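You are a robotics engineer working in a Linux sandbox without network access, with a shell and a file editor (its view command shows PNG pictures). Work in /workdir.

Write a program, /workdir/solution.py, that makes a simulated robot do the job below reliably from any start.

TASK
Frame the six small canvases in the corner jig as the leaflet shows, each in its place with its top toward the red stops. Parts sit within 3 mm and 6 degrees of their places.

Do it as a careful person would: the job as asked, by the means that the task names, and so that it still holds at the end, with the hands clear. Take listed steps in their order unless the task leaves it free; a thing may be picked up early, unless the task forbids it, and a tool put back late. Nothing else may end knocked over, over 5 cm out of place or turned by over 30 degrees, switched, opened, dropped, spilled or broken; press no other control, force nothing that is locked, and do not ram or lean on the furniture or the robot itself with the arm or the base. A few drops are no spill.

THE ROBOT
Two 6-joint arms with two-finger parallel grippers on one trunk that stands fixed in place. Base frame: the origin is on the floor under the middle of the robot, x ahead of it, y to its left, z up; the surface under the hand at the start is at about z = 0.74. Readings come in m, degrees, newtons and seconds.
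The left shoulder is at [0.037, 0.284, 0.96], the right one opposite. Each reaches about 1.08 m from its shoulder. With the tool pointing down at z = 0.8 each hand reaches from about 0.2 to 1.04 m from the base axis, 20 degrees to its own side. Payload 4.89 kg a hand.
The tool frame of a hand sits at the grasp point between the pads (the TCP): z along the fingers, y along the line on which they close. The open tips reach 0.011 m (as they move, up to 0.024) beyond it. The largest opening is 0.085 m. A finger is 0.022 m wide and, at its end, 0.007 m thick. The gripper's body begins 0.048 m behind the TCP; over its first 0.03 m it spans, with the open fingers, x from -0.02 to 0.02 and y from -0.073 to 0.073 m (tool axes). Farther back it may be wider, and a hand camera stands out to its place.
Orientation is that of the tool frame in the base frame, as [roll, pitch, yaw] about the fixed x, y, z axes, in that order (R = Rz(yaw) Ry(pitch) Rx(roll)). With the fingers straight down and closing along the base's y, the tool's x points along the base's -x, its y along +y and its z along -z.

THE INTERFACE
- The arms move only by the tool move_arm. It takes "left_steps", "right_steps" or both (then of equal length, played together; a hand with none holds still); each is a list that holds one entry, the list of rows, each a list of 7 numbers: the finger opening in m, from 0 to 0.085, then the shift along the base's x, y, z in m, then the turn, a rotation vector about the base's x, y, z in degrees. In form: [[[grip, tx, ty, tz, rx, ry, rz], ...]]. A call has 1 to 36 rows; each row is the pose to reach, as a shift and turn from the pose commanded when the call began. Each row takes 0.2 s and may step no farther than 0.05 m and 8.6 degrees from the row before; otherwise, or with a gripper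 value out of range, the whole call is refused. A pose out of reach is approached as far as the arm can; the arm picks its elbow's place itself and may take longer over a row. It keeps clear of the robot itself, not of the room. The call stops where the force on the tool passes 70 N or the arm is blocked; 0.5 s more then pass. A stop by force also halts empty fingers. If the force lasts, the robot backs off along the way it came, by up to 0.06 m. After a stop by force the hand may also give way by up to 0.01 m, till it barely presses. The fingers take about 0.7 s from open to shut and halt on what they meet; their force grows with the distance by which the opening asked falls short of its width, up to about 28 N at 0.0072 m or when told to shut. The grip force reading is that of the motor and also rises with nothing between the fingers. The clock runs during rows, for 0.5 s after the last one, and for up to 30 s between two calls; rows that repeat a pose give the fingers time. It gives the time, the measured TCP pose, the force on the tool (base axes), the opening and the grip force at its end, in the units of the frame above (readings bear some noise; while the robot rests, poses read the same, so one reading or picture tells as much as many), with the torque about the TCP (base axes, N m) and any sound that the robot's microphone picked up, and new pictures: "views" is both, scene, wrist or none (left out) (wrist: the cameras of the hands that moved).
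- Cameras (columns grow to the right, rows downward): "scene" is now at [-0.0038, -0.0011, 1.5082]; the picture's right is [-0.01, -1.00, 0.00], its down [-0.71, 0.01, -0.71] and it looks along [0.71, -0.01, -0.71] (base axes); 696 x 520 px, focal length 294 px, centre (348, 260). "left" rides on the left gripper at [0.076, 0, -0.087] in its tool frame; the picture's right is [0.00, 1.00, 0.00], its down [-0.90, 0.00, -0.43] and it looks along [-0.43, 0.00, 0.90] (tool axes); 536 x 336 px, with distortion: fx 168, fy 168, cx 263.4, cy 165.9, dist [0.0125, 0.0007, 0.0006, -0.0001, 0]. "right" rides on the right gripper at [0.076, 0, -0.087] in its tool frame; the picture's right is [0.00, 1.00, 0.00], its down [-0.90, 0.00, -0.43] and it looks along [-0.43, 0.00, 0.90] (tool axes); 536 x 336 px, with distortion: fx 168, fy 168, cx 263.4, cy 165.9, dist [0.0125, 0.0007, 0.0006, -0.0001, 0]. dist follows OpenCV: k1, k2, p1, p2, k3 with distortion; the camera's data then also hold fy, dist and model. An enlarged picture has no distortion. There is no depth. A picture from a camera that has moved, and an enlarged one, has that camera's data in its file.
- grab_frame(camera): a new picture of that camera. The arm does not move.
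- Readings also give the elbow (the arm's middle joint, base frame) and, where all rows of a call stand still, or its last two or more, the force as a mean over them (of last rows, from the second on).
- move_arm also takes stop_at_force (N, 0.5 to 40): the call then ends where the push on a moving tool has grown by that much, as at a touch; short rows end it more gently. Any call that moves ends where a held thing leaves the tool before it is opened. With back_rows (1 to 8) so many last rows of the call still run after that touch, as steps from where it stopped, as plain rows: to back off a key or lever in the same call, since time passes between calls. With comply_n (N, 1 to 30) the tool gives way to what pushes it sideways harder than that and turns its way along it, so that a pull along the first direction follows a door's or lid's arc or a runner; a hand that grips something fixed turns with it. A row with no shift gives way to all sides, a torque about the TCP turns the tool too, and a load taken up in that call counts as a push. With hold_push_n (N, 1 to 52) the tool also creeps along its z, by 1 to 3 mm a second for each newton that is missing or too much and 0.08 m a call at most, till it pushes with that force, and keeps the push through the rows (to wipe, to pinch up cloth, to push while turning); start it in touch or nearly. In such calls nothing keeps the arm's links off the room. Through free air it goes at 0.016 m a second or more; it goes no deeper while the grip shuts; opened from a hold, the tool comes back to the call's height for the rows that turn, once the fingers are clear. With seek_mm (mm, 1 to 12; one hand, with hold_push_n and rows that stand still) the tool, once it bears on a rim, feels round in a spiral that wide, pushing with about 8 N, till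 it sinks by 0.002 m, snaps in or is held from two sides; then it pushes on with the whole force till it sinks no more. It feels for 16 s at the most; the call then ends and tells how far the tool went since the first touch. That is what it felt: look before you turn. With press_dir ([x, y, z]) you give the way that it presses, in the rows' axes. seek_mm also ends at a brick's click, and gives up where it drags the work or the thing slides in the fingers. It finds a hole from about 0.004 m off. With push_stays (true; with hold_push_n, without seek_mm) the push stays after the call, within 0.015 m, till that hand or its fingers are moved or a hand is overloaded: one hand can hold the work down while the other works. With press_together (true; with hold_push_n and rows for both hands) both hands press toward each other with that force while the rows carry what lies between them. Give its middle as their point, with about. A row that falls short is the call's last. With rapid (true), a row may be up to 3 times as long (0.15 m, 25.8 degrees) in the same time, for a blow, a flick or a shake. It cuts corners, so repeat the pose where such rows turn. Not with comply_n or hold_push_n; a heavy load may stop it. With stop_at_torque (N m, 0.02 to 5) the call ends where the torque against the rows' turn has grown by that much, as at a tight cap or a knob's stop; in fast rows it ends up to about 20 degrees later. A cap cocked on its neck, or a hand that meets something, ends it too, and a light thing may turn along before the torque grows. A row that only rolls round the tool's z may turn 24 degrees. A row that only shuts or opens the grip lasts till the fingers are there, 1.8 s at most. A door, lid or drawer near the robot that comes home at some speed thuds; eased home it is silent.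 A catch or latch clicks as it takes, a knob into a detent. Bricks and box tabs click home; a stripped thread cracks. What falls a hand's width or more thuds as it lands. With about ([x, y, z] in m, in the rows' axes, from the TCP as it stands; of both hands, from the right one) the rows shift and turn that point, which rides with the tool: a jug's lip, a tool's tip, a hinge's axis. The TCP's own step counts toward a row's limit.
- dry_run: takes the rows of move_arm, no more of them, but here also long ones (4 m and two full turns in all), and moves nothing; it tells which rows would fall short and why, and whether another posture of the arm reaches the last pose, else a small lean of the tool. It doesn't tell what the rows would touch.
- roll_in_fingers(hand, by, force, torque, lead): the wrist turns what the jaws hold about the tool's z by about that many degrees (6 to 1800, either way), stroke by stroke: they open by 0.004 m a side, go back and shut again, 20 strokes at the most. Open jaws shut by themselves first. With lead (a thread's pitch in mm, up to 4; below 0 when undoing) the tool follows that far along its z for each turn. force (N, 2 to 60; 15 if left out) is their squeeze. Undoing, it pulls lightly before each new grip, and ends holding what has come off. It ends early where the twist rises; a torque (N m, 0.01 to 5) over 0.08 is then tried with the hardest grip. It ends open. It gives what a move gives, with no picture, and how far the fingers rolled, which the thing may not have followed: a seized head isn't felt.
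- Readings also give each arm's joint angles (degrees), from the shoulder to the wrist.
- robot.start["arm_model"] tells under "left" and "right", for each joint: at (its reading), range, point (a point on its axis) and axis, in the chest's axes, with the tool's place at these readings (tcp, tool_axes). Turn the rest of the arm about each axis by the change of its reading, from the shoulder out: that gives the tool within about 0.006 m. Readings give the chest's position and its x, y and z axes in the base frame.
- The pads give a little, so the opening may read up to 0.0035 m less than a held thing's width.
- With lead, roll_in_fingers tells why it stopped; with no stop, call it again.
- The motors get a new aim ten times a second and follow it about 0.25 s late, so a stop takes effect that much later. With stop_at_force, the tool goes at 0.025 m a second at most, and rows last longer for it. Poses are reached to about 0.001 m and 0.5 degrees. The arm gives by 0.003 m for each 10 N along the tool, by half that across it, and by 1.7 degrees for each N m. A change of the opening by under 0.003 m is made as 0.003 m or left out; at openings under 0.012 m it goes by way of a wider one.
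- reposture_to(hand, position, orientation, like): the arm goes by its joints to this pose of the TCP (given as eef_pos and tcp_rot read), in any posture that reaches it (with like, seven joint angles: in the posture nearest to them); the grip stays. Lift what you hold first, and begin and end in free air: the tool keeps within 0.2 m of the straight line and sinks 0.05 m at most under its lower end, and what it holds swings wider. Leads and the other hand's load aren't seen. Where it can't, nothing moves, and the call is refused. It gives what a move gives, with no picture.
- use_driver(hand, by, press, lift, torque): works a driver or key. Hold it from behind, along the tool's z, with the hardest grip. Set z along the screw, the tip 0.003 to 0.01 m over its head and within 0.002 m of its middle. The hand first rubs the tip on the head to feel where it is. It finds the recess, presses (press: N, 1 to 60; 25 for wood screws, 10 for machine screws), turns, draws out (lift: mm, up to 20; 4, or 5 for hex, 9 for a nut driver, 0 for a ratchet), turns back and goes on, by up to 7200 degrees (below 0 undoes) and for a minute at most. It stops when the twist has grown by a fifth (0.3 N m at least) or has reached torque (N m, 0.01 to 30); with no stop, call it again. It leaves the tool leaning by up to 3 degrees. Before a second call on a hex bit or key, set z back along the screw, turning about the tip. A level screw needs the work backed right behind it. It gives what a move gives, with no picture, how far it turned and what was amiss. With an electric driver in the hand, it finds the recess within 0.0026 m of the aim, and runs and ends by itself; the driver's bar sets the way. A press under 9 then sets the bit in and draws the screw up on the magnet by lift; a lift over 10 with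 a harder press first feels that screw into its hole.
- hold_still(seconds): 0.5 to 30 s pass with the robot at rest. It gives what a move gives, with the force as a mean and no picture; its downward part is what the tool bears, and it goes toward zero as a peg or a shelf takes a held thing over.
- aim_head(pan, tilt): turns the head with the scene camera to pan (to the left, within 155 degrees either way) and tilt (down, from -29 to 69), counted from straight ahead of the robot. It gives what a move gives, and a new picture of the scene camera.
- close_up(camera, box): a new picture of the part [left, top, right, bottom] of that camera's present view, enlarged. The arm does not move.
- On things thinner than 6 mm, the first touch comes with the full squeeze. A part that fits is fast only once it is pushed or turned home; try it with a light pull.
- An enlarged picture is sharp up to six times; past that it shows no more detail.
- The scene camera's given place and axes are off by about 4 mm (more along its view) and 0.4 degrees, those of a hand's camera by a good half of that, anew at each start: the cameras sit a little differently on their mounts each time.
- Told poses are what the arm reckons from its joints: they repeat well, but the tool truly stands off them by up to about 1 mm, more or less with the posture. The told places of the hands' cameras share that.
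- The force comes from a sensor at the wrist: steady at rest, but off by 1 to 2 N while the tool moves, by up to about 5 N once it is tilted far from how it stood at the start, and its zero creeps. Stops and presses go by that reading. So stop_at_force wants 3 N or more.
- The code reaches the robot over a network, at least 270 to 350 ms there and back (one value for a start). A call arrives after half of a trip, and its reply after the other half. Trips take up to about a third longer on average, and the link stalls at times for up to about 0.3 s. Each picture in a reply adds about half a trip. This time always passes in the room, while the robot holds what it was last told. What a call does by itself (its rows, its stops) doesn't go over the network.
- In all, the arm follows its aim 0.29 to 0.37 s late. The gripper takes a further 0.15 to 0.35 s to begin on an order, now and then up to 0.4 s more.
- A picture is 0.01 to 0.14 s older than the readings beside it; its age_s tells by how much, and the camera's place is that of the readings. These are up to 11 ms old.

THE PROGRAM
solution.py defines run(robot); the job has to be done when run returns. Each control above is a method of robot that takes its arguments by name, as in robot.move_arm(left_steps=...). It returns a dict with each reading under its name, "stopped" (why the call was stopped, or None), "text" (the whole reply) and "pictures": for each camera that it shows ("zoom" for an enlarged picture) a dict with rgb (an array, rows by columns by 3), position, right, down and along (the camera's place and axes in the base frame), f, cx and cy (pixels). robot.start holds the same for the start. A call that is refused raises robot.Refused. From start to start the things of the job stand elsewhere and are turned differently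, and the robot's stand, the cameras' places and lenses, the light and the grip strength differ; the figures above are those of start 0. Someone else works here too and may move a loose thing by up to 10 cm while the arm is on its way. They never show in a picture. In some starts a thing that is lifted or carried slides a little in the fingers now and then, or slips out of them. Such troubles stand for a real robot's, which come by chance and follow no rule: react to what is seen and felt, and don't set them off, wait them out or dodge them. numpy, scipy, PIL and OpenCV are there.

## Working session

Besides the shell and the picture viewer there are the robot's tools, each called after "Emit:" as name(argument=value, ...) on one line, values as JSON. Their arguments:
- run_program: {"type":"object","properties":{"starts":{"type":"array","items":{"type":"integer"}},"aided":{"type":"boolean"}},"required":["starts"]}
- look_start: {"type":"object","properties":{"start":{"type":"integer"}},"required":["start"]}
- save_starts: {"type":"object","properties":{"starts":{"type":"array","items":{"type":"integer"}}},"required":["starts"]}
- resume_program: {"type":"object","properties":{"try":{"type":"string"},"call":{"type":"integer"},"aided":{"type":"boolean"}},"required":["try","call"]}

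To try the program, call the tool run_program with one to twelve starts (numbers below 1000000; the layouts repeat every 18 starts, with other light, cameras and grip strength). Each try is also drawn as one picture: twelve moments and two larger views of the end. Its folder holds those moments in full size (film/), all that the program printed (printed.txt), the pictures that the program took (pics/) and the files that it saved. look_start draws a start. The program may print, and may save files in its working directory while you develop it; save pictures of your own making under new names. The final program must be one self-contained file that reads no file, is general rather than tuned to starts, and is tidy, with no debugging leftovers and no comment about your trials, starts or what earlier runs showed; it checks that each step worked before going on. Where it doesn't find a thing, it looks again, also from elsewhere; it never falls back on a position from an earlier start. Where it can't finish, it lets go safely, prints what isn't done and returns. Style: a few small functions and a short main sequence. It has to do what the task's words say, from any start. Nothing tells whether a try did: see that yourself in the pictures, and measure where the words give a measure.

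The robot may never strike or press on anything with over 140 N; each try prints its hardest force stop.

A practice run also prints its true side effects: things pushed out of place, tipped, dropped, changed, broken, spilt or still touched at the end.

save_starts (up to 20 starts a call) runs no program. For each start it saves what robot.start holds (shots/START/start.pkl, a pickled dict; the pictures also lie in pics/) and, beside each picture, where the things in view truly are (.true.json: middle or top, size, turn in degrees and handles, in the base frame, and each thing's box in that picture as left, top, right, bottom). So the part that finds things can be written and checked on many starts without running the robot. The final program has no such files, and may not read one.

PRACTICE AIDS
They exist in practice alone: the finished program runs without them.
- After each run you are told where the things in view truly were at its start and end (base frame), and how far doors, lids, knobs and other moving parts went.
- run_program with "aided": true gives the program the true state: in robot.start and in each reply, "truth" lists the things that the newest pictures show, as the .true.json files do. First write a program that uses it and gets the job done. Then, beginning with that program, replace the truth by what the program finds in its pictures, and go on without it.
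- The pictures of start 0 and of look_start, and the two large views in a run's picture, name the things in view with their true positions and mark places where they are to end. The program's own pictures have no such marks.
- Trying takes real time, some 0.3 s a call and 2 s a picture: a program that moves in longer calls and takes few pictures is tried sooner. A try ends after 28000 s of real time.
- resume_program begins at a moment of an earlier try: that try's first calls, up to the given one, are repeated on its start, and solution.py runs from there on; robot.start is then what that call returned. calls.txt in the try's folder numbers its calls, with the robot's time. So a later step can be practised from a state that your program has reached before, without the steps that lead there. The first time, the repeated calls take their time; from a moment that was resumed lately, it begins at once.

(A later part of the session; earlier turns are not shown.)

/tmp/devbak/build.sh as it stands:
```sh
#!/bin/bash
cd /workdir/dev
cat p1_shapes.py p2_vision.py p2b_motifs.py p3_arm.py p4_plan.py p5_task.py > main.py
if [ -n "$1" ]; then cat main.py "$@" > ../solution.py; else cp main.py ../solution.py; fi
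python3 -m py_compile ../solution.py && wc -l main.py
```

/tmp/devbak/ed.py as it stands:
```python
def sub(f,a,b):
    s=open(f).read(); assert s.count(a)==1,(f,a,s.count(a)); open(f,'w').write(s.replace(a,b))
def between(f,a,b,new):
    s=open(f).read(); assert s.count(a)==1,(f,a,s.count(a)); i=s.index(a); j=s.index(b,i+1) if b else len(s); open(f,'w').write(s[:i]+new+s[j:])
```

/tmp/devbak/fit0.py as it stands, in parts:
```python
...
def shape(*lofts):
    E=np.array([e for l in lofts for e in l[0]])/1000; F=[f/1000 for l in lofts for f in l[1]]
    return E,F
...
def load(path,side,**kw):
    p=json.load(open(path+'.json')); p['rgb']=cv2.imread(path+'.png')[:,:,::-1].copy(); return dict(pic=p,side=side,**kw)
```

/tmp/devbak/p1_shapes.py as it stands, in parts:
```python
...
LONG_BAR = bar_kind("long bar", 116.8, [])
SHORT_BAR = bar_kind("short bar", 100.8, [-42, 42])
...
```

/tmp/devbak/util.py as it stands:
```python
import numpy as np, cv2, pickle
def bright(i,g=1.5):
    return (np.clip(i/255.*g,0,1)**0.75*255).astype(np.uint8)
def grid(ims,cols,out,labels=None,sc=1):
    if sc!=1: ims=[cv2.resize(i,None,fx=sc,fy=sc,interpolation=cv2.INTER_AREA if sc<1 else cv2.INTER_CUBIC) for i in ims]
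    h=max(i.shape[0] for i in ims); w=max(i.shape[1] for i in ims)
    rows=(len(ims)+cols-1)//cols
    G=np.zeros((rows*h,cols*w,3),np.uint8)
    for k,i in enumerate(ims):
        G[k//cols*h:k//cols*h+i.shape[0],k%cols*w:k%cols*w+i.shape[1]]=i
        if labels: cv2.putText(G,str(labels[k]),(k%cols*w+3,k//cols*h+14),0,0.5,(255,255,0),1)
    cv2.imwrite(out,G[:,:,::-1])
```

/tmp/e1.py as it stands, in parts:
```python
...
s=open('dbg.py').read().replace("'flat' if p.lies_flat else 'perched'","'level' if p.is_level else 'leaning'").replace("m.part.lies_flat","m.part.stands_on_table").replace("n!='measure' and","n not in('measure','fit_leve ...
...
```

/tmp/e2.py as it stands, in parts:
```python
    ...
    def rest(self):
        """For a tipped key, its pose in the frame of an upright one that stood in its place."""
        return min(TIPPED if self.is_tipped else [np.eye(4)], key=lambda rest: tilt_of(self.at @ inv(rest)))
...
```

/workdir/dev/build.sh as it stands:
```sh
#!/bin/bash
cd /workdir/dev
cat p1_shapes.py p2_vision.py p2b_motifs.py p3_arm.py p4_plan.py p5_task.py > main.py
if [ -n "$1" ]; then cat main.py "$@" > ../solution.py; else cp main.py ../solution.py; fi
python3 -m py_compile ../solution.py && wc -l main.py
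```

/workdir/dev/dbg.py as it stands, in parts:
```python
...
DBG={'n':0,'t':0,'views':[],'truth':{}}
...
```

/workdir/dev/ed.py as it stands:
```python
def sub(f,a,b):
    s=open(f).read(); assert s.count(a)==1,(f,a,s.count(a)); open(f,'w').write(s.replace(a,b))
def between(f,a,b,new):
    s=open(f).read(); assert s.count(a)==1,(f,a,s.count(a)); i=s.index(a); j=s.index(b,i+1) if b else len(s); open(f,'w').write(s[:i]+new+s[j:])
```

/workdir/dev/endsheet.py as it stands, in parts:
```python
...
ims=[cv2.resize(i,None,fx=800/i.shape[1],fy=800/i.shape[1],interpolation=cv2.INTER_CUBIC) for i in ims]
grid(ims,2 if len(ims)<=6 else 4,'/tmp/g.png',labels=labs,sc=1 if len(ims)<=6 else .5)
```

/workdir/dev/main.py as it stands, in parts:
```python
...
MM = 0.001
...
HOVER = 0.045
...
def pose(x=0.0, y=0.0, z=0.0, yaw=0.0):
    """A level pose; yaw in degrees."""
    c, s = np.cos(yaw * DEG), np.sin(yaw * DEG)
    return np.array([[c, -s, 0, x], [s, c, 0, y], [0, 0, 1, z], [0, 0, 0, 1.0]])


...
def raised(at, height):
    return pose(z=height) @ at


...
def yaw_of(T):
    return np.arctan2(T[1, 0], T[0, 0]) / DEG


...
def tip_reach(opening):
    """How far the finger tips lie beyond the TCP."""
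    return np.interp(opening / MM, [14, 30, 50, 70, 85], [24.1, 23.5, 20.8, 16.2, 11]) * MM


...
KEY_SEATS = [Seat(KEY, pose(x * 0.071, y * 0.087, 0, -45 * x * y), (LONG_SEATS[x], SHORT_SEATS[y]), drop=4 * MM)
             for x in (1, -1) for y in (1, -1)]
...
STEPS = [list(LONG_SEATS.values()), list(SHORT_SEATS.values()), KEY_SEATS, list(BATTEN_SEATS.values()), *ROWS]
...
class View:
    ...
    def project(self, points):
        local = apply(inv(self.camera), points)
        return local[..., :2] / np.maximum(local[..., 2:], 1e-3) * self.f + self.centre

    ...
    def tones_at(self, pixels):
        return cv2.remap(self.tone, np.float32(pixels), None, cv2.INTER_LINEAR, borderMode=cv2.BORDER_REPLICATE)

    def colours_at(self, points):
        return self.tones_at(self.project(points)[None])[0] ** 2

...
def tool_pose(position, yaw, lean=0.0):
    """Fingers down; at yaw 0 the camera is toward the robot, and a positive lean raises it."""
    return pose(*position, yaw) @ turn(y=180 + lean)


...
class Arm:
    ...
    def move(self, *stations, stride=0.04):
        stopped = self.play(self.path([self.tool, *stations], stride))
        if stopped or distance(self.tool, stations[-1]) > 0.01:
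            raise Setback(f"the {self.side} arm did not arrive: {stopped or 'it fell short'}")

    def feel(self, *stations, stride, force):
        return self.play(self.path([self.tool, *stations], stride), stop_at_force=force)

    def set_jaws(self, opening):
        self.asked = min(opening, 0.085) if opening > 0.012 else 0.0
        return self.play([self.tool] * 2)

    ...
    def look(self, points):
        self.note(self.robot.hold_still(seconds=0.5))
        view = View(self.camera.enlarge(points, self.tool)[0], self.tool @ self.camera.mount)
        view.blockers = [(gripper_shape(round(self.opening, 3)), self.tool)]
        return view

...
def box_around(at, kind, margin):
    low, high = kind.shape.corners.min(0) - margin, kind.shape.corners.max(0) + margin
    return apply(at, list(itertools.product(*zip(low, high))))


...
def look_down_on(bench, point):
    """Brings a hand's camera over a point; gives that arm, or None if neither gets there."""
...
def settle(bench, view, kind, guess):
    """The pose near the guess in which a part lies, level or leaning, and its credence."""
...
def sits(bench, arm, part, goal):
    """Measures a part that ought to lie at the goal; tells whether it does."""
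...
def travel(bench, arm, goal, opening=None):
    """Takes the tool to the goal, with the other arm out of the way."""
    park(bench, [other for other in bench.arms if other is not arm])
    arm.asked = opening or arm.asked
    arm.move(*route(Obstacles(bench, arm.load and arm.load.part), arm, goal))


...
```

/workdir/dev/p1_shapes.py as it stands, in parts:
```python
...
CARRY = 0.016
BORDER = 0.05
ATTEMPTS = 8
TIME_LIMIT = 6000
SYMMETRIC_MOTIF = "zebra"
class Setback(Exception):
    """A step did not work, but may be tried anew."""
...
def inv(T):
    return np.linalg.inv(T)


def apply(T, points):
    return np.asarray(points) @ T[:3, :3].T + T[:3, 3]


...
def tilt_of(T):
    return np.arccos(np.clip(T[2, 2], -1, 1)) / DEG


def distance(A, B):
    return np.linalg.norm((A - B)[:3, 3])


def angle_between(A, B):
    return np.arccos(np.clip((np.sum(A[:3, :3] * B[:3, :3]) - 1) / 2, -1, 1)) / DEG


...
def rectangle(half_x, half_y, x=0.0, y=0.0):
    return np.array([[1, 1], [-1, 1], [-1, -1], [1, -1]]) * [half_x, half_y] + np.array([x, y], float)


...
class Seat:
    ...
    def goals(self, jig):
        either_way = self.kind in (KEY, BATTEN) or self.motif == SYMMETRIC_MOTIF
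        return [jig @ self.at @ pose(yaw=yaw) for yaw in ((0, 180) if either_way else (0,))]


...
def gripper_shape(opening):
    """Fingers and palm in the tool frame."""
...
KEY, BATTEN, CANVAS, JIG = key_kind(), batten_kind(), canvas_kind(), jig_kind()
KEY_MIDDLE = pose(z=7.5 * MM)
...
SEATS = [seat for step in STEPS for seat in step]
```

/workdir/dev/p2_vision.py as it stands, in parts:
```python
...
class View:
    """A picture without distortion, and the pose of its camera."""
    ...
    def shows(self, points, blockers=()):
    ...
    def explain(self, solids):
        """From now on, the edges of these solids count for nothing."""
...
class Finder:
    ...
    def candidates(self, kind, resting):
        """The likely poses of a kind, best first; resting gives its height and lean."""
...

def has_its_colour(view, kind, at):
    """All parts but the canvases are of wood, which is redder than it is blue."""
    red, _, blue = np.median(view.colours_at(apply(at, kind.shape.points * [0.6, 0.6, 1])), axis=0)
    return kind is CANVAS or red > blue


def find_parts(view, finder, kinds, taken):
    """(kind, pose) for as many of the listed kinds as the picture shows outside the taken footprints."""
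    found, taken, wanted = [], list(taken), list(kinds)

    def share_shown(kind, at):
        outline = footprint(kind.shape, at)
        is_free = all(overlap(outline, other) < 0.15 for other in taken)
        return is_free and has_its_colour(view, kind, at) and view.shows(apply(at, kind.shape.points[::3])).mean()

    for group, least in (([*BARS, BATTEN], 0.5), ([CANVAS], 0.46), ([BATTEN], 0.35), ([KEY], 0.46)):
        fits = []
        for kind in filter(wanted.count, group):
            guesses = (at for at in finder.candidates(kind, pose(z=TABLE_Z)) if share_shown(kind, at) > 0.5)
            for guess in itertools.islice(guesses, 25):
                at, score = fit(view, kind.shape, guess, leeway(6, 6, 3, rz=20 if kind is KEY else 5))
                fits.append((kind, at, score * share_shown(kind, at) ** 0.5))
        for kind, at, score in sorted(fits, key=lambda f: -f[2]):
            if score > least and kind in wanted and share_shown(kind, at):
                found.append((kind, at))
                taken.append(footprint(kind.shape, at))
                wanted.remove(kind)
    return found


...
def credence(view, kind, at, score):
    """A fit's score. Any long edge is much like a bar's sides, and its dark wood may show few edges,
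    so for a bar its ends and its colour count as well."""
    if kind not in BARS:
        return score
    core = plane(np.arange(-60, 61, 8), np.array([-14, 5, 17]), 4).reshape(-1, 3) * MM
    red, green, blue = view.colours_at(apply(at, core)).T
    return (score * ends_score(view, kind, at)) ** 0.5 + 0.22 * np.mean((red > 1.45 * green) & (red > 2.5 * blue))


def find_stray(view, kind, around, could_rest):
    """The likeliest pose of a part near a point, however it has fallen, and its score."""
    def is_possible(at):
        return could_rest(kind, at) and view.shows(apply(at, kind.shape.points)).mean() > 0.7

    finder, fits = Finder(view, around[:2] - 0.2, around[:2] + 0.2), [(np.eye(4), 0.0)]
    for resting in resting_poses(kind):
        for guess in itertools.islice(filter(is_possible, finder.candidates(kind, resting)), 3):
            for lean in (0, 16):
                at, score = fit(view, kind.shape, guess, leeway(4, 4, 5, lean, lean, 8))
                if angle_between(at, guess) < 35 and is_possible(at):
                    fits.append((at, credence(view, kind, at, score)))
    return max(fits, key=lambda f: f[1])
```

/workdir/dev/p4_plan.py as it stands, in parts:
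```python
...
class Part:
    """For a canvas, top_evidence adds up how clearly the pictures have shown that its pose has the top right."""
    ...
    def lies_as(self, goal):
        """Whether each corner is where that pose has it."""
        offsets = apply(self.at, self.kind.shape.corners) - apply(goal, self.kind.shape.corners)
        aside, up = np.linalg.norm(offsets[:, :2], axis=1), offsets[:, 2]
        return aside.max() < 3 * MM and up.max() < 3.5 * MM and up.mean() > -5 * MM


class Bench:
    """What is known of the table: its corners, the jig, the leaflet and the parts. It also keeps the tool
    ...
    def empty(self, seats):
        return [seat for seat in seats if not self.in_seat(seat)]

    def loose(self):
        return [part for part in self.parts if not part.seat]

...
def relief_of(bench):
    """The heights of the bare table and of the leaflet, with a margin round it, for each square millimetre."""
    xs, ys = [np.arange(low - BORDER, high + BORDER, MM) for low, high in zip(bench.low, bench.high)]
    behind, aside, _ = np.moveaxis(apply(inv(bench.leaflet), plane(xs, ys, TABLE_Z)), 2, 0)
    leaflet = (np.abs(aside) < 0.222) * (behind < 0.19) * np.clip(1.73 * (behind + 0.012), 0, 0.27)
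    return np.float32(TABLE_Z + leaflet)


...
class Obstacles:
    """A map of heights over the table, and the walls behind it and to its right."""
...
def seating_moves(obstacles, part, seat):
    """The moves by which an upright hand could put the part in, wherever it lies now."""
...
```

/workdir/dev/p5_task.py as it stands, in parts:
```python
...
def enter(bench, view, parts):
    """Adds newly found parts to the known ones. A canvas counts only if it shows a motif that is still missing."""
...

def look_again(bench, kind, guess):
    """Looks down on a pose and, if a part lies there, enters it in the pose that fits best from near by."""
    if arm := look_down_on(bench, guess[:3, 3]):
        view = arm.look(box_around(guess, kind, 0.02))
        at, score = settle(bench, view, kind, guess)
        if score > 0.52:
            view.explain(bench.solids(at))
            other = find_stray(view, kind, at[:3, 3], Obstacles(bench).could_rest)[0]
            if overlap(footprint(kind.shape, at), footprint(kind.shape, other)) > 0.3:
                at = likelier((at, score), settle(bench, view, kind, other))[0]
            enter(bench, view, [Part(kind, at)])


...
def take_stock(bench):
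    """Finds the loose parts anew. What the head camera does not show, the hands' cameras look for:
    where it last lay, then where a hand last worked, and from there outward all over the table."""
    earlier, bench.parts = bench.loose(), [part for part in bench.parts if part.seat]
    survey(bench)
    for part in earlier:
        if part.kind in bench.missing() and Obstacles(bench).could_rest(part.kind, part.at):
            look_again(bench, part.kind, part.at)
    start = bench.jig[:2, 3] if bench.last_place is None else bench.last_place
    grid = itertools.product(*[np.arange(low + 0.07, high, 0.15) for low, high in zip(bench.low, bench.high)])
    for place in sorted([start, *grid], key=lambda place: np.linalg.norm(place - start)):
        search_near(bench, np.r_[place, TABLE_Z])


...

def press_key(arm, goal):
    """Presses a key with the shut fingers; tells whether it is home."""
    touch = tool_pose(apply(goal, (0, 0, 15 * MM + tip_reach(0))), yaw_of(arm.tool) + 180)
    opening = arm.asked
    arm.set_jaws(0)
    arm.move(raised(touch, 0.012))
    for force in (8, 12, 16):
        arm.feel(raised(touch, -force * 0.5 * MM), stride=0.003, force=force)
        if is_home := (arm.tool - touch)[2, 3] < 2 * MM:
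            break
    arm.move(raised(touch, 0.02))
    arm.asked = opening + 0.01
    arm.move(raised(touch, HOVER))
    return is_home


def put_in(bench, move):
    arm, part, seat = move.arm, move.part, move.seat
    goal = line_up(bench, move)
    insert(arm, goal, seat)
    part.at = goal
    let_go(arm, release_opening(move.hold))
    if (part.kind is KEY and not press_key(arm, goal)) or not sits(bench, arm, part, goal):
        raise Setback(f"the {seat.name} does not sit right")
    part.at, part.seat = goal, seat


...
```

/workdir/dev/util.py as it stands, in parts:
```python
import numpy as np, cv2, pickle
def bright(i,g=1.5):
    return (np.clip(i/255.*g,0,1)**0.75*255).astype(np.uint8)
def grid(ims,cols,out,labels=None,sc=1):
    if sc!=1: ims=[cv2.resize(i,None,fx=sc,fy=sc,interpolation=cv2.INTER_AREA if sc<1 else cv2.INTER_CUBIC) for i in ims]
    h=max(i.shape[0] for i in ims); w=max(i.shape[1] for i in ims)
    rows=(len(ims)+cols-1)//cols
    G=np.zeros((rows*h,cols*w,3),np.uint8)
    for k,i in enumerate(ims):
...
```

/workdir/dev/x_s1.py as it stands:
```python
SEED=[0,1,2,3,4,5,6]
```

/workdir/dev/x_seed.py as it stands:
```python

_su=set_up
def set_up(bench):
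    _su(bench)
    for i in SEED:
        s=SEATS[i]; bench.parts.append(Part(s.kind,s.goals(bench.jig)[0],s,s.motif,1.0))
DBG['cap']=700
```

```bash
cd /workdir/dev; cat > t_keys.py <<'E'
import time, sys, pickle, glob
exec(''.join(open(f).read() for f in ('p1_shapes.py','p2_vision.py','p3_arm.py','p4_plan.py')))
class R: start=pickle.load(open('/workdir/shots/0/start.pkl','rb'))
K={k.name:k for k in (LONG_BAR,SHORT_BAR,KEY,BATTEN,CANVAS,JIG)}
def cases():
    for f in sorted(glob.glob('/workdir/runs/*/views.pkl')):
        d=f[:-10]
        try: V=pickle.load(open(f,'rb')); low,high,jig,lf=pickle.load(open(d+'/bench.pkl','rb'))[:4]
        except Exception: continue
        for v in V:
            if not isinstance(v,dict) or v.get('kind')!='bow tie key' or not v.get('truth') or 'around' not in v: continue
            if d[14:17] in('040','041'): continue
            b=Bench(R); b.low,b.high,b.jig,b.leaflet=low,high,jig,lf; b.parts=[Part(K[n],a) for n,a in v['solids'] if n!='jig']
            for p in b.parts:
                if distance(p.at,jig)<.12 and any(p.lies_as(g) for s in SEATS if s.kind is p.kind for g in s.goals(jig)): p.seat=SEATS[0]
            view=View(dict(rgb=v['rgb'],f=v['f'],cx=v['centre'][0]+.5,cy=v['centre'][1]+.5),v['camera']); view.blockers=[(gripper_shape(.085),v['tool'])]
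            known=[apply(p.at,(0,0,.0075)) for p in b.parts if p.kind is KEY]
            T=[t for t in v['truth'] if t['name']=='bow tie key' and 'centre' in t and all(np.linalg.norm(k-t['centre'])>.012 for k in known)]
            T=[t for t in T if view.shows(np.array(t['centre'])+np.c_[rectangle(.008,.008),np.zeros(4)]).all() and np.abs(np.array(t['centre'])-v['around'])[:2].max()<.19]
            yield d[14:]+'/%d'%v['n'],v,b,view,T
def prep(v,b,view):
    b.relief=relief_of(b); view.explain([(K[n].shape,a) for n,a in v['solids']]); return Obstacles(b)
if __name__=='__main__':
    if len(sys.argv)>2: exec(open(sys.argv[2]).read())
    part=int(sys.argv[1]); neg=0
    for i,(name,v,b,view,T) in enumerate(cases()):
        if not T:
            neg+=1
            if neg%4: continue
        if (i if T else neg//4)%2!=part: continue
        ob=prep(v,b,view); t0=time.time(); at,sc=find_stray(view,KEY,v['around'],ob.could_rest); c=apply(at,(0,0,.0075))
        e=min([np.linalg.norm(c-t['centre']) for t in T],default=9)
        print(name,'POS' if T else 'neg','hit' if e<.007 else 'near' if e<.025 else 'miss','%.2f'%sc,'tilt',T and T[0].get('tilt'),round(tilt_of(at)),'e%.0f'%(e*1000),'t%.0f'%(time.time()-t0),flush=True)
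E
export OMP_NUM_THREADS=1; (timeout 560 python3 t_keys.py 0 > /tmp/k0.txt 2>&1 & timeout 560 python3 t_keys.py 1 > /tmp/k1.txt 2>&1; wait); cat /tmp/k0.txt /tmp/k1.txt > /tmp/base.txt; awk '{print $2,$3}' /tmp/base.txt | sort | uniq -c; grep POS /tmp/base.txt | grep -v hit | sort; grep "POS hit" /tmp/base.txt | awk '{print $4}' | sort -n | tr '\n' ' '; echo; grep neg /tmp/base.txt | awk '{print $4}' | sort -n | tr '\n' ' '; tail -2 /tmp/k0.txt
```

```text
     26 POS hit
     16 POS miss
      4 POS near
     76 neg miss
020_start3/119 POS miss 0.23 tilt 0 73 e113 t5
020_start3/64 POS miss 0.39 tilt 0 0 e99 t7
020_start3/91 POS miss 0.28 tilt 0 71 e68 t5
020_start3/95 POS miss 0.26 tilt 0 71 e99 t5
024_start12/55 POS miss 0.48 tilt 0 12 e247 t4
027_start27/104 POS miss 0.41 tilt 0 116 e788 t4
027_start27/113 POS miss 0.38 tilt 0 122 e785 t4
027_start27/120 POS miss 0.42 tilt 0 2 e777 t4
027_start31/128 POS near 0.62 tilt 90 88 e8 t6
027_start31/213 POS miss 0.57 tilt 180 119 e211 t5
027_start31/217 POS miss 0.26 tilt 180 27 e257 t5
027_start31/218 POS miss 0.29 tilt 180 16 e215 t5
027_start31/219 POS miss 0.35 tilt 180 89 e189 t6
027_start31/230 POS miss 0.37 tilt 180 85 e143 t5
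027_start38/106 POS near 0.67 tilt 90 83 e7 t5
039_start72/204 POS miss 0.55 tilt 90 63 e152 t5
039_start75/110 POS near 0.69 tilt 90 83 e8 t5
042_start72/14 POS miss 0.35 tilt 90 17 e118 t7
043_start72/31 POS miss 0.57 tilt 90 93 e87 t8
043_start72/34 POS near 0.54 tilt 90 93 e17 t7
0.49 0.51 0.52 0.52 0.53 0.53 0.54 0.58 0.58 0.59 0.60 0.61 0.61 0.61 0.61 0.62 0.62 0.62 0.62 0.63 0.63 0.65 0.65 0.66 0.70 0.71 
0.18 0.21 0.21 0.21 0.21 0.23 0.23 0.23 0.24 0.24 0.25 0.26 0.26 0.27 0.27 0.28 0.29 0.29 0.30 0.30 0.32 0.32 0.33 0.33 0.33 0.34 0.34 0.34 0.34 0.34 0.35 0.36 0.36 0.37 0.38 0.38 0.38 0.39 0.39 0.39 0.39 0.42 0.42 0.42 0.43 0.43 0.44 0.44 0.44 0.44 0.45 0.45 0.45 0.45 0.47 0.47 0.49 0.50 0.50 0.50 0.51 0.51 0.52 0.52 0.52 0.53 0.53 0.53 0.54 0.55 0.55 0.56 0.56 0.57 0.59 0.60 043_start72/81 neg miss 0.43 tilt [] 87 e9000 t5
043_start72/125 neg miss 0.53 tilt [] 90 e9000 t5
```

```bash
cd /workdir/dev; cat > t_keyshow.py <<'E'
from t_keys import *
from util import grid
want=[l.split()[0] for l in open(sys.argv[1]) if 'POS' in l and 'hit' not in l]; ims=[];labs=[]
for name,v,b,view,T in cases():
    if name in want:
        u=view.project(np.array(T[0]['centre'])); s=view.f/np.linalg.norm(view.camera[:3,3]-T[0]['centre']); k=220/(.11*s)
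        im=cv2.warpAffine(view.rgb,np.array([[k,0,110-k*u[0]],[0,k,110-k*u[1]]]),(220,220),flags=cv2.INTER_CUBIC); ims.append(im); labs.append(name.replace('start',''))
grid(ims,7,'/tmp/g.png',labels=labs,sc=1)
E
python3 t_keyshow.py /tmp/base.txt
```

```text
(no output)
```

View /tmp/g.png

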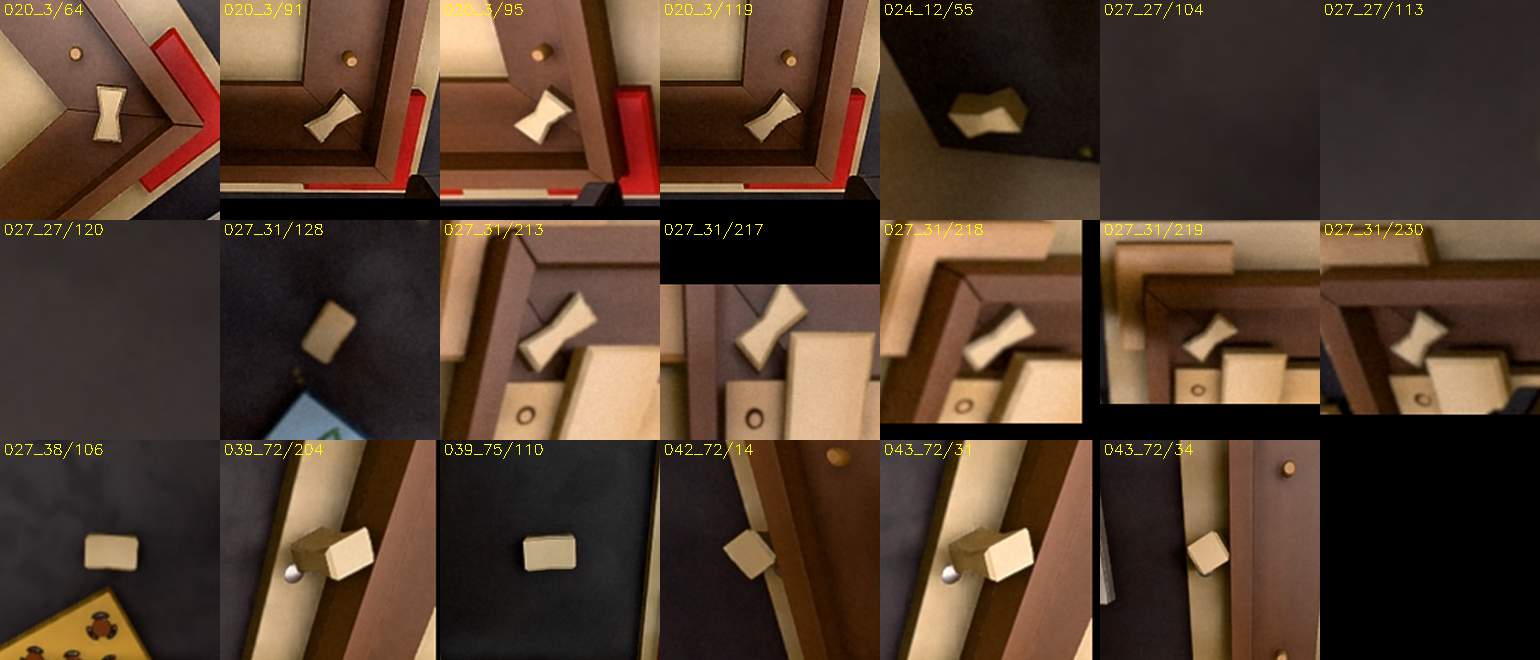

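```bash
cd /workdir/dev; grep -n "^t[0-9]" ../runs/039_start72/printed.txt | sed -n 1,14p | cut -c1-120; grep -h -B2 "sits" ../runs/037_start6[0-2]/printed.txt | grep "guard 8" | awk '{print $5, $9, $10,$11,$12}' | head -14
cat > x_sock.py <<'E'

def attempt(bench):
    set_up(bench)
    for s in KEY_SEATS:
        goal=s.goals(bench.jig)[0]
        arm=look_down_on(bench,goal[:3,3]); view=arm.look(box_around(goal,KEY,.02))
        at,sc=settle(bench,view,KEY,goal); p=Part(KEY,at); print('SOCKET settle %.2f'%sc,p.lies_as(goal))
        p=Part(KEY,goal); m=seating_moves(Obstacles(bench),p,s)[-1]; arm=m.arm
        touch = tool_pose(apply(goal, (0, 0, 15 * MM + tip_reach(0))), yaw_of(m.goal@m.hold.tool) + 180)
        travel(bench,arm,raised(touch,HOVER),.028); print('SOCKET sits',sits(bench,arm,p,goal))
    raise RuntimeError('done')
E
echo "SEED=[0,1,2,3]" > x_s1.py; ./build.sh dbg.py x_seed.py x_s1.py x_sock.py; awk '$0~/stop_at_force/ || NR<3' ../runs/044_start102/calls.txt | cut -c1-90 | sed -n 1,26p
```

```text
8:t34 #21 long bar left from [0.71, 0.082] w 10 lean 0 skew 0 cant 0 to [-0.079, 0.0]  
24:t80 #42 long bar right from [0.689, -0.301] w 10 lean 0 skew 0 cant 0 to [0.079, 0.0]  
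40:t120 #64 short bar right from [0.68, -0.373] w 10 lean 0 skew 0 cant 0 to [0.0, 0.095]  
56:t155 #85 short bar right from [0.675, 0.18] w 10 lean 0 skew 0 cant 0 to [0.0, -0.095]  
72:t203 #112 short bar right from [0.677, 0.149] w 10 lean 0 skew 0 cant 0 to [0.0, -0.095]  
88:t250 #133 bow tie key right from [0.615, -0.209] w 13.6 lean 0 skew 0 cant 0 to [0.071, -0.087]  
105:t297 #162 bow tie key right from [0.6, -0.223] w 13.6 lean 0 skew 0 cant 0 to [0.071, -0.087]  
120:t344 #188 bow tie key left from [0.824, 0.146] w 13.6 lean 0 skew 0 cant 0 to [0.071, 0.087]  
135:t390 #215 bow tie key left from [0.88, 0.118] w 13.6 lean 0 skew 0 cant 0 to [-0.071, 0.087]  
151:t435 #242 bow tie key right from [0.992, -0.441] w 13.6 lean -15 skew 0 cant 0 to [0.042, -0.183] STAGE 
163:t472 #261 bow tie key right from [1.087, -0.423] w 13.6 lean -33 skew 0 cant 0 to [0.042, -0.183] STAGE 
169:t505 #275 bow tie key right from [0.807, -0.289] w 13.6 lean 0 skew 0 cant 0 to [-0.071, -0.087]  
233:t722 #372 bow tie key right from [0.751, -0.236] w 13.6 lean -39 skew -50 cant 49 to [-0.024, -0.18] STAGE PERCHED
245:t752 #389 bow tie key left from [0.77, 0.521] w 13.6 lean 0 skew 0 cant 0 to [-0.071, -0.087]  
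0.7989    
0.7994    
0.7974    
0.8025    
0.7876 the force on the
0.7867    
0.7877 the force on the
0.7875    
0.7958    
0.8030    
0.8053    
0.8067    
0.8042    
0.8066    
1558 main.py
1 2.4 s move_arm
2 4.9 s move_arm
```

Emit:
resume_program(try="039_start72", call=133, aided=true)

```text
start 72: the program ran to its end; ended at 336 s after 46 calls; force stops 0; side effects: none; picture: runs/046_start72/film.png
truly, at the start (base frame, m): long frame bar middle [0.71, 0.083, 0.752], turned 7.0 degrees; short frame bar middle [0.673, 0.181, 0.752], turned 174.0 degrees; long frame bar middle [0.689, -0.301, 0.752], turned 0.0 degrees; short frame bar middle [0.681, -0.373, 0.752], turned 176.0 degrees; bow tie key middle [0.615, -0.209, 0.747], turned 29.0 degrees; bow tie key middle [0.993, -0.44, 0.747], turned -18.0 degrees; bow tie key middle [0.823, 0.147, 0.747], turned -176.0 degrees; bow tie key middle [0.88, 0.119, 0.747], turned -103.0 degrees; mounting batten middle [0.696, 0.382, 0.748], turned 143.0 degrees; mounting batten middle [0.717, -0.462, 0.748], turned 11.0 degrees; dandelion canvas middle [0.946, -0.51, 0.751], turned -99.0 degrees; zebra canvas middle [0.881, -0.336, 0.748], turned -103.0 degrees; ladybird canvas middle [0.976, 0.234, 0.751], turned -10.0 degrees; leopard canvas middle [0.939, 0.361, 0.748], turned 149.0 degrees; ginkgo canvas middle [0.895, -0.432, 0.748], turned -87.0 degrees; knot canvas middle [0.867, 0.262, 0.75], turned 72.0 degrees
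truly, at the end (base frame, m): long frame bar middle [0.686, -0.105, 0.761], turned -90.0 degrees; short frame bar middle [0.765, -0.2, 0.761], turned 0.0 degrees; long frame bar middle [0.844, -0.106, 0.761], turned 90.0 degrees; short frame bar middle [0.765, -0.011, 0.761], turned 180.0 degrees; bow tie key middle [0.615, -0.209, 0.747], turned 29.0 degrees; bow tie key middle [0.823, 0.147, 0.747], turned -176.0 degrees; bow tie key middle [0.88, 0.119, 0.747], turned -103.0 degrees; mounting batten middle [0.696, 0.382, 0.748], turned 143.0 degrees; mounting batten middle [0.717, -0.462, 0.748], turned 11.0 degrees; dandelion canvas middle [0.946, -0.51, 0.751], turned -99.0 degrees; zebra canvas middle [0.881, -0.336, 0.748], turned -103.0 degrees; ladybird canvas middle [0.976, 0.234, 0.751], turned -10.0 degrees; leopard canvas middle [0.939, 0.361, 0.748], turned 149.0 degrees; ginkgo canvas middle [0.895, -0.432, 0.748], turned -87.0 degrees; knot canvas middle [0.867, 0.262, 0.75], turned 72.0 degrees; framing leaflet middle [1.03, -0.104, 0.873], turned -91.0 degrees
   fit1 calibrate 0.59 [-0.7 -0.3 -0.5|-0.1 -0.0 0.2] f365
   fit2 check_hand_camera 0.66 [5.8 1.7 -1.1|0.0 0.0 0.2] f223
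   fit3 calibrate 0.59 [-1.9 2.3 2.6|0.0 0.0 -0.1] f360
   fit4 check_hand_camera 0.57 [0.3 1.0 -1.2|0.0 0.0 -0.3] f229
   fit5 calibrate 0.55 [-4.8 -2.9 0.5|-0.2 0.2 -0.1] f1050
   fit6 set_up 0.85 [10.7 2.5 0.0|0.0 0.0 -1.6] f337
   fit7 look_again 0.39 [0.2 -1.3 1.3|0.3 -1.1 -0.1] f735
   fit8 look_again 0.36 [-0.1 -0.1 0.5|0.0 0.0 0.0] f735
SOCKET settle 0.36 True
   fit9 sits 0.28 [-0.6 -1.8 -0.2|0.0 0.0 1.0] f797
   fit10 sits 0.28 [-0.5 -1.7 -0.5|0.6 0.4 1.1] f797
SOCKET sits False
   fit11 look_again 0.55 [-0.3 -2.3 -0.7|-6.4 -2.0 -0.1] f614
   fit12 look_again 0.38 [-2.3 2.5 0.5|-0.0 0.0 -0.7] f614
SOCKET settle 0.55 True
   fit13 sits 0.35 [-1.9 -1.2 -0.0|0.0 0.0 -0.7] f797
   fit14 sits 0.41 [-2.8 -1.0 1.2|1.0 1.3 -0.3] f797
SOCKET sits True
   fit15 look_again 0.47 [-0.5 -2.0 -0.2|-5.2 -6.1 -1.8] f614
   fit16 look_again 0.31 [-3.0 2.0 -0.1|-0.0 0.0 -1.4] f614
SOCKET settle 0.47 True
   fit17 sits 0.29 [-3.3 -1.3 0.4|0.0 0.0 -1.1] f796
   fit18 sits 0.32 [-2.9 -1.0 0.4|0.3 -1.3 -2.2] f796
SOCKET sits False
   fit19 look_again 0.62 [1.4 -1.6 3.6|0.6 -2.8 0.9] f614
   fit20 look_again 0.42 [-1.2 -0.6 -0.7|0.0 0.0 0.4] f614
SOCKET settle 0.62 False
   fit21 sits 0.31 [0.3 -1.0 0.2|0.0 0.0 0.4] f796
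   fit22 sits 0.37 [-0.5 -1.7 2.6|-3.1 -1.0 0.0] f796
SOCKET sits True
Traceback (most recent call last):
  File "solution.py", line 1664, in run
    try: _run(spy)
         ~~~~^^^^^
  File "solution.py", line 1554, in run
    carry_out(attempt, bench)
    ~~~~~~~~~^^^^^^^^^^^^^^^^
  File "solution.py", line 1545, in carry_out
    step(bench)
    ~~~~^^^^^^^
  File "solution.py", line 1691, in attempt
    raise RuntimeError('done')
RuntimeError: done
VERDICT [('bow tie key', [0.88, 0.119, 0.747], -103.0), ('bow tie key', [0.615, -0.209, 0.747], 29.0), ('bow tie key', [0.823, 0.147, 0.747], -176.0), ('bow tie key', [0.615, -0.209, 0.747], 29.0)] worst 2.2
JIG [0.7655, -0.104, 0.7468] -0.33 t 335.3 cpu 8
```

```bash
cd /workdir/dev; python3 - <<'E'
import glob,re,numpy as np
R=[];S=[]
for f in sorted(glob.glob('/workdir/runs/03[678]*/printed.txt')):
    L=open(f).read().split('\n'); jz=[float(l.split(',')[2].split(']')[0]) for l in L if l.startswith('JIG')]
    if not jz: continue
    cur=''
    for i,l in enumerate(L):
        if re.match(r't\d+ #',l): cur=l
        if 'key' in cur and ' sits ' in l and 'guard' in L[i-1]:
            m=re.search(r'guard (\d+) z ([\d.]+) \[(.*?)\](.*)',L[i-1]); R.append((int(m[1]),(float(m[2])-jz[0]-.0391)*1000,float(m[3].replace(',',' ').split()[2]),'force' in m[4])); S.append(max(float(l.split()[2]),float(L[i+1].split()[2]) if 'sits' in L[i+1] else 0))
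R=np.array(R); print(len(R),'forces',np.unique(R[:,0],return_counts=True),'stopped',R[:,3].mean())
for s in(0,1): r=R[R[:,3]==s]; print(s,'height',np.percentile(r[:,1],[0,5,50,95,100]).round(1),'Fz',np.percentile(r[:,2],[0,5,50,95,100]).round(1))
print('sits',np.percentile(S,[0,2,5,50,100]))
E
grep -h "guard" ../runs/037_start60/printed.txt | sed -n 14,18p | cut -c1-140
```

```text
72 forces (array([8.]), array([72])) stopped 0.6666666666666666
0 height [-1.2 -1.1 -0.6 -0.3  0.1] Fz [4.8 5.1 7.  8.1 8.7]
1 height [-0.9 -0.8 -0.3  0.7  1.4] Fz [0.3 0.6 1.2 2.  2.2]
sits [0.49   0.5352 0.57   0.67   0.8   ]
   #118 guard 12 z 0.7848 [0.8, 0.1, 1.2]  
   #128 guard 6 z 0.7746 [-0.1, 0.1, -0.6]  
   #139 guard 8 z 0.8025 [-0.4, 0.9, -0.7]  
   #140 guard 12 z 0.7881 [0.8, 0.0, 1.5]  
   #150 guard 6 z 0.7725 [0.4, -0.3, -0.1]  
```

```bash
cd /workdir/dev; python3 - <<'E'
from ed import *
sub('p1_shapes.py','''BORDER = 0.05
''','''BORDER = 0.05
BELOW_KEY = -0.0045
''')
between('p5_task.py','def press_key(arm, goal):','def put_in(bench, move):','''def press_key(arm, goal):
    """Presses a key with the shut fingers; gives the height, above the top of a seated key, at which they rest."""
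    touch = tool_pose(apply(goal, (0, 0, 15 * MM + tip_reach(0))), yaw_of(arm.tool) + 180)
    opening = arm.asked
    arm.set_jaws(0)
    arm.move(raised(touch, 0.012))
    for force in (8, 12, 16):
        arm.feel(raised(touch, -force * 0.5 * MM), stride=0.003, force=force)
        if abs(height := (arm.tool - touch)[2, 3]) < 2 * MM:
            break
    arm.move(raised(touch, 0.02))
    arm.asked = opening + 0.01
    arm.move(raised(touch, HOVER))
    return height


''')
sub('p5_task.py','''    if (part.kind is KEY and not press_key(arm, goal)) or not sits(bench, arm, part, goal):
        raise''','''    if part.kind is KEY and not BELOW_KEY < press_key(arm, goal) < 2 * MM:
        raise Setback("the key is not felt in its socket")
    if not sits(bench, arm, part, goal):
        raise''')
sub('p5_task.py','''def look_again(bench, kind, guess):''','''def is_bare_socket(bench, part):
    """A bare socket looks much like a key in it, so what seems to be a seated key is pressed to find its height."""
    for seat in bench.sockets() if part.kind is KEY else ():
        for _, arm, hold, goal, *_ in seating_moves(Obstacles(bench), part, seat):
            if distance(goal, part.at) < 0.007 and angle_between(goal, part.at) < 15:
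                travel(bench, arm, raised(goal @ hold.tool, HOVER), hold.opening)
                height = press_key(arm, goal)
                part.at = raised(goal, height)
                return height < BELOW_KEY
    return False


def look_again(bench, kind, guess):''')
sub('p5_task.py','''            enter(bench, view, [Part(kind, at)])
''','''            if not is_bare_socket(bench, part := Part(kind, at)):
                enter(bench, view, [part])
''')
sub('p5_task.py','''    """Finds the loose parts anew. What the head camera does not show, the hands' cameras look for:
    where it last lay, then where a hand last worked, and from there outward all over the table."""''','''    """Finds the loose parts anew. What the head camera does not show, the hands' cameras look for: where it
    last lay, in the sockets, then where a hand last worked, and from there outward all over the table."""''')
sub('p5_task.py','''    for part in earlier:
        if part.kind''','''    for part in earlier + [Part(KEY, seat.goals(bench.jig)[0]) for seat in bench.sockets()]:
        if part.kind''')
sub('p4_plan.py','''    def loose(self):''','''    def sockets(self):
        """The empty seats of keys at which both bars are in."""
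        return [seat for seat in self.empty(KEY_SEATS) if not self.empty(seat.supports)]

    def loose(self):''')
E
grep -n "def press_key" -A3 p5_task.py | head; grep -c "def put_in" p5_task.py; ./build.sh
cat > v_grain.py <<'E'
def grain(view,at):
    px=view.project(apply(at@KEY_MIDDLE,apply(inv(KEY_MIDDLE),KEY.shape.points)*.6))
    a=view.tones_at(px[None]+[[[2,0]],[[0,2]],[[-2,0]],[[0,-2]]])
    return np.median(np.linalg.norm(a[:2]-a[2:],axis=(0,2))), np.median(view.colours_at(apply(at@KEY_MIDDLE,apply(inv(KEY_MIDDLE),KEY.shape.points)*.6)),0)
_fs=find_stray
def find_stray(view,kind,around,cr):
    at,sc=_fs(view,kind,around,cr); g,c=grain(view,at); print('%.2f %d %d %d'%(g,*c),end=' '); return at,sc
E
export OMP_NUM_THREADS=1; (timeout 560 python3 t_keys.py 0 v_grain.py > /tmp/k0.txt 2>&1 & timeout 560 python3 t_keys.py 1 v_grain.py > /tmp/k1.txt 2>&1; wait); cat /tmp/k0.txt /tmp/k1.txt > /tmp/gr.txt; echo hits; awk '$7!="miss" {printf "%s/%s(%s,%s,%s) ",$8,$1,$2,$3,$4}' /tmp/gr.txt; echo; echo false; awk '$7=="miss" && $8>0.44 {printf "%s/%s(%s,%s,%s) ",$8,$1,$2,$3,$4}' /tmp/gr.txt
```

```text
315:def press_key(arm, goal):
316-    """Presses a key with the shut fingers; gives the height, above the top of a seated key, at which they rest."""
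317-    touch = tool_pose(apply(goal, (0, 0, 15 * MM + tip_reach(0))), yaw_of(arm.tool) + 180)
318-    opening = arm.asked
1
1578 main.py
hits
0.63/0.18(216,176,123) 0.62/0.56(153,122,87) 0.54/0.59(146,119,87) 0.67/0.37(193,165,121) 0.63/0.28(190,162,121) 0.62/0.53(170,145,105) 0.58/1.63(198,161,116) 0.51/2.26(224,191,148) 0.70/0.28(175,148,104) 0.59/0.20(200,177,136) 0.62/0.24(209,174,128) 0.60/0.39(220,184,140) 0.65/0.30(246,208,160) 0.61/0.23(217,180,135) 0.54/0.33(217,180,134) 0.65/0.14(241,205,161) 0.61/0.38(160,132,101) 0.52/0.43(184,154,110) 0.61/2.65(183,154,108) 0.49/2.53(235,201,155) 0.61/0.26(194,162,120) 0.53/0.23(220,181,131) 0.71/2.35(192,169,128) 0.69/0.20(190,168,129) 0.66/2.16(149,129,91) 0.62/0.22(213,177,135) 0.62/2.81(230,194,147) 0.52/0.35(179,144,101) 0.58/1.22(239,201,151) 0.53/1.29(168,139,100) 
false
0.57/2.58(137,119,101) 0.48/4.71(110,125,37) 0.45/0.87(32,20,6) 0.47/7.52(179,168,154) 0.56/1.71(44,28,12) 0.45/0.23(102,90,82) 0.60/5.03(146,134,133) 0.53/1.71(23,15,14) 0.55/10.25(61,50,45) 0.55/2.77(99,69,47) 0.56/0.89(244,210,164) 0.52/2.65(103,73,57) 0.50/10.21(114,106,104) 0.53/2.05(57,34,15) 0.49/4.79(23,13,5) 0.50/2.36(93,69,42) 0.59/3.21(89,67,48) 0.51/2.78(53,36,22) 0.55/2.45(125,91,64) 0.57/2.73(120,148,174) 0.54/2.97(148,123,103) 0.50/5.63(57,49,41) 0.53/1.43(175,157,141) 0.45/0.63(43,106,125) 0.47/2.98(213,168,75) 0.51/5.34(181,168,160) 0.45/1.70(58,34,17) 0.52/2.08(86,61,46) 0.57/8.04(101,94,92) 0.52/2.48(69,45,29) 
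```

```bash
cd /workdir/dev; python3 - <<'E'
from ed import *
between('p2_vision.py','def has_its_colour(view, kind, at):','def find_parts(','''def colour_of(view, kind, at):
    return np.median(view.colours_at(apply(at, kind.shape.points * [0.6, 0.6, 1])), axis=0)


def has_its_colour(view, kind, at):
    """All parts but the canvases are of wood, which is redder than it is blue."""
    red, _, blue = colour_of(view, kind, at)
    return kind is CANVAS or red > blue


''')
sub('p2_vision.py','''    """A fit's score. Any long edge is much like a bar's sides, and its dark wood may show few edges,
    so for a bar its ends and its colour count as well."""
''','''    """A fit's score, and what else tells a part from its surroundings. A motif's strokes may fit a key's edges,
    but not its pale wood. Any long edge is much like a bar's sides, so its ends and its colour count as well."""
    if kind is KEY:
        red, _, blue = colour_of(view, kind, at)
        return score if red > max(110, 1.3 * blue) else score - 0.12
''')
sub('p2_vision.py','finder.candidates(kind, resting)), 3):','finder.candidates(kind, resting)), 6 if kind is KEY else 3):')
E
cat > v_grain.py <<'E'
_fs=find_stray
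def find_stray(view,kind,around,cr):
    at,sc=_fs(view,kind,around,cr); print('0 %d %d %d'%(*colour_of(view,kind,at),),end=' '); return at,sc
E
export OMP_NUM_THREADS=1; (timeout 575 python3 t_keys.py 0 v_grain.py > /tmp/k0.txt 2>&1 & timeout 575 python3 t_keys.py 1 v_grain.py > /tmp/k1.txt 2>&1; wait); cat /tmp/k0.txt /tmp/k1.txt > /tmp/gr.txt; awk '{print $6,$7}' /tmp/gr.txt | sort | uniq -c; echo hits; awk '$7!="miss" {printf "%s(%s,%s) ",$8,$2,$4}' /tmp/gr.txt; echo; echo false; awk '$7=="miss" && $8>0.44 {printf "%s(%s,%s) ",$8,$2,$4}' /tmp/gr.txt; echo; grep "POS" /tmp/gr.txt | grep -v "hit" | grep "start72\|near" | cut -d' ' -f5-
```

```text
     25 POS hit
     14 POS miss
      7 POS near
     76 neg miss
hits
0.68(214,120) 0.62(127,72) 0.55(129,75) 0.67(169,102) 0.63(168,102) 0.62(162,96) 0.58(199,118) 0.51(184,115) 0.51(111,39) 0.70(149,88) 0.68(185,124) 0.62(189,112) 0.60(196,121) 0.65(212,145) 0.61(203,124) 0.54(143,74) 0.65(221,144) 0.61(135,79) 0.63(186,113) 0.61(183,109) 0.49(190,119) 0.61(179,115) 0.53(205,124) 0.71(129,73) 0.69(154,106) 0.55(118,66) 0.62(186,116) 0.56(198,129) 0.52(162,91) 0.58(199,127) 0.53(110,40) 0.54(124,46) 
false
0.57(127,91) 0.48(132,37) 0.45(155,32) 0.48(126,115) 0.56(220,151) 0.52(114,60) 0.45(125,28) 0.47(77,39) 0.47(140,27) 0.55(114,54) 0.54(188,23) 0.54(145,103) 0.47(207,75) 0.49(115,71) 
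027_start27/128 POS near 0.68 tilt 90 86 e9 t8
027_start31/128 POS near 0.62 tilt 90 88 e8 t7
027_start38/106 POS near 0.67 tilt 90 83 e7 t7
039_start75/133 POS near 0.68 tilt 90 101 e7 t8
042_start72/14 POS miss 0.26 tilt 90 22 e26 t9
043_start72/34 POS near 0.54 tilt 90 93 e17 t13
027_start38/108 POS near 0.63 tilt 90 87 e8 t7
039_start75/110 POS near 0.69 tilt 90 83 e8 t9
```

```bash
cd /workdir/dev; python3 - <<'E'
from ed import *
sub('p2_vision.py','''    return np.median(view.colours_at(apply(at, kind.shape.points * [0.6, 0.6, 1])), axis=0)
''','''    core = 0.6 * kind.shape.points + 0.4 * kind.shape.points.mean(0)
    return np.median(view.colours_at(apply(at, core)), axis=0)
''')
E
cat > x_sock2.py <<'E'

_ins=insert; _mh=measure_hold; DBG['done']=set(); DBG['cap']=1800
def insert(arm,goal,seat):
    global measure_hold
    if seat.kind is not KEY or seat in DBG['done']: return _ins(arm,goal,seat)
    DBG['done'].add(seat); asked=arm.asked
    if len(DBG['done'])%2:
        arm.move(raised(goal,random.choice([.014,.02,.028]))@inv(arm.load.in_hand)); arm.set_jaws(.02); arm.set_jaws(asked); print('   FORCED over socket'); raise Setback('forced')
    arm.move(raised(goal,.028)@inv(arm.load.in_hand)@pose(*[random.uniform(-.012,.012) for _ in 'xy'])); arm.set_jaws(.02); arm.set_jaws(asked); print('   FORCED unnoticed')
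    measure_hold=lambda *a:None
    try: _ins(arm,goal,seat)
    finally: measure_hold=_mh
_pk=press_key
def press_key(arm,goal):
    h=_pk(arm,goal); print('   PRESS %.1f'%(h*1000),sys._getframe(1).f_code.co_name); return h
SEATS[8:]=[]
_miss=Bench.missing
ALL=[s for st in STEPS for s in st]
Bench.missing=lambda self:list((Counter(s.kind for s in ALL)-Counter(p.kind for p in self.parts)).elements())
_stage=staging_move
def staging_move(bench,part,seats,away_from=np.eye(4)): return _stage(bench,part,bench.empty(ALL) if len(seats)>1 or part.kind is not seats[0].kind else seats,away_from)
E
./build.sh dbg.py x_sock2.py; cat summ.py; sed -n 1,12p t_surv2.py
```

```text
1586 main.py
import sys,glob,re
for d in sorted(glob.glob('/workdir/runs/'+sys.argv[1]+'*')):
    L=open(d+'/printed.txt').read().split('\n'); print('==',d.split('/')[-1]); cur=''; shown=''
    for i,l in enumerate(L):
        if re.match(r't\d+ #',l): cur=l
        if 'arrive: forced' in l: continue
        if any(w in l for w in('SETBACK','ENTER','TURNED','UNSEATED','FORCED','PERCHED')) or ('stock' in l and 'missing []' not in l):
            if cur!=shown: print(' ',cur[:115]); shown=cur
            if l!=cur: print('     ',(L[i-1].strip()[:60]+' | ' if 'SETBACK' in l and 'did not arrive: forced' not in l else '')+l.strip()[:60 if 'arrive' in l else 130])
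        elif l.strip() not in('','.') and not l.startswith('   ') and l!=cur and not l.startswith('Setback:'): print('  >',l[:200])
import time, sys, pickle, glob, json
exec(''.join(open(f).read() for f in ('p1_shapes.py','p2_vision.py','p2b_motifs.py','p3_arm.py')))
from util import *
def pic(f):
    j=json.load(open(f)); j['rgb']=cv2.imread(f[:-5]+'.png')[:,:,::-1].copy(); return j
def surveys(d):
    F=sorted(glob.glob(d+'/pics/*_zoom.json'),key=lambda f:int(f.split('/')[-1].split('_')[0])); F=[f for f in F if json.load(open(f))['position'][2]>1.4]
    return [F[i:i+3] for i in range(0,len(F),3)]
def run_one(d,k,kinds):
    S=surveys(d); low,high,jig,lf,_,_=pickle.load(open(d+'/bench.pkl','rb'))
    P=stitch([pic(f) for f in S[0]]); v=View(P,told_pose(P))
    seen,score=fit(v,JIG.shape,jig,leeway(0,0,8,1.5,1.5,1.2),pivot=inv(jig)@v.camera); cam=jig@inv(seen)@v.camera
```

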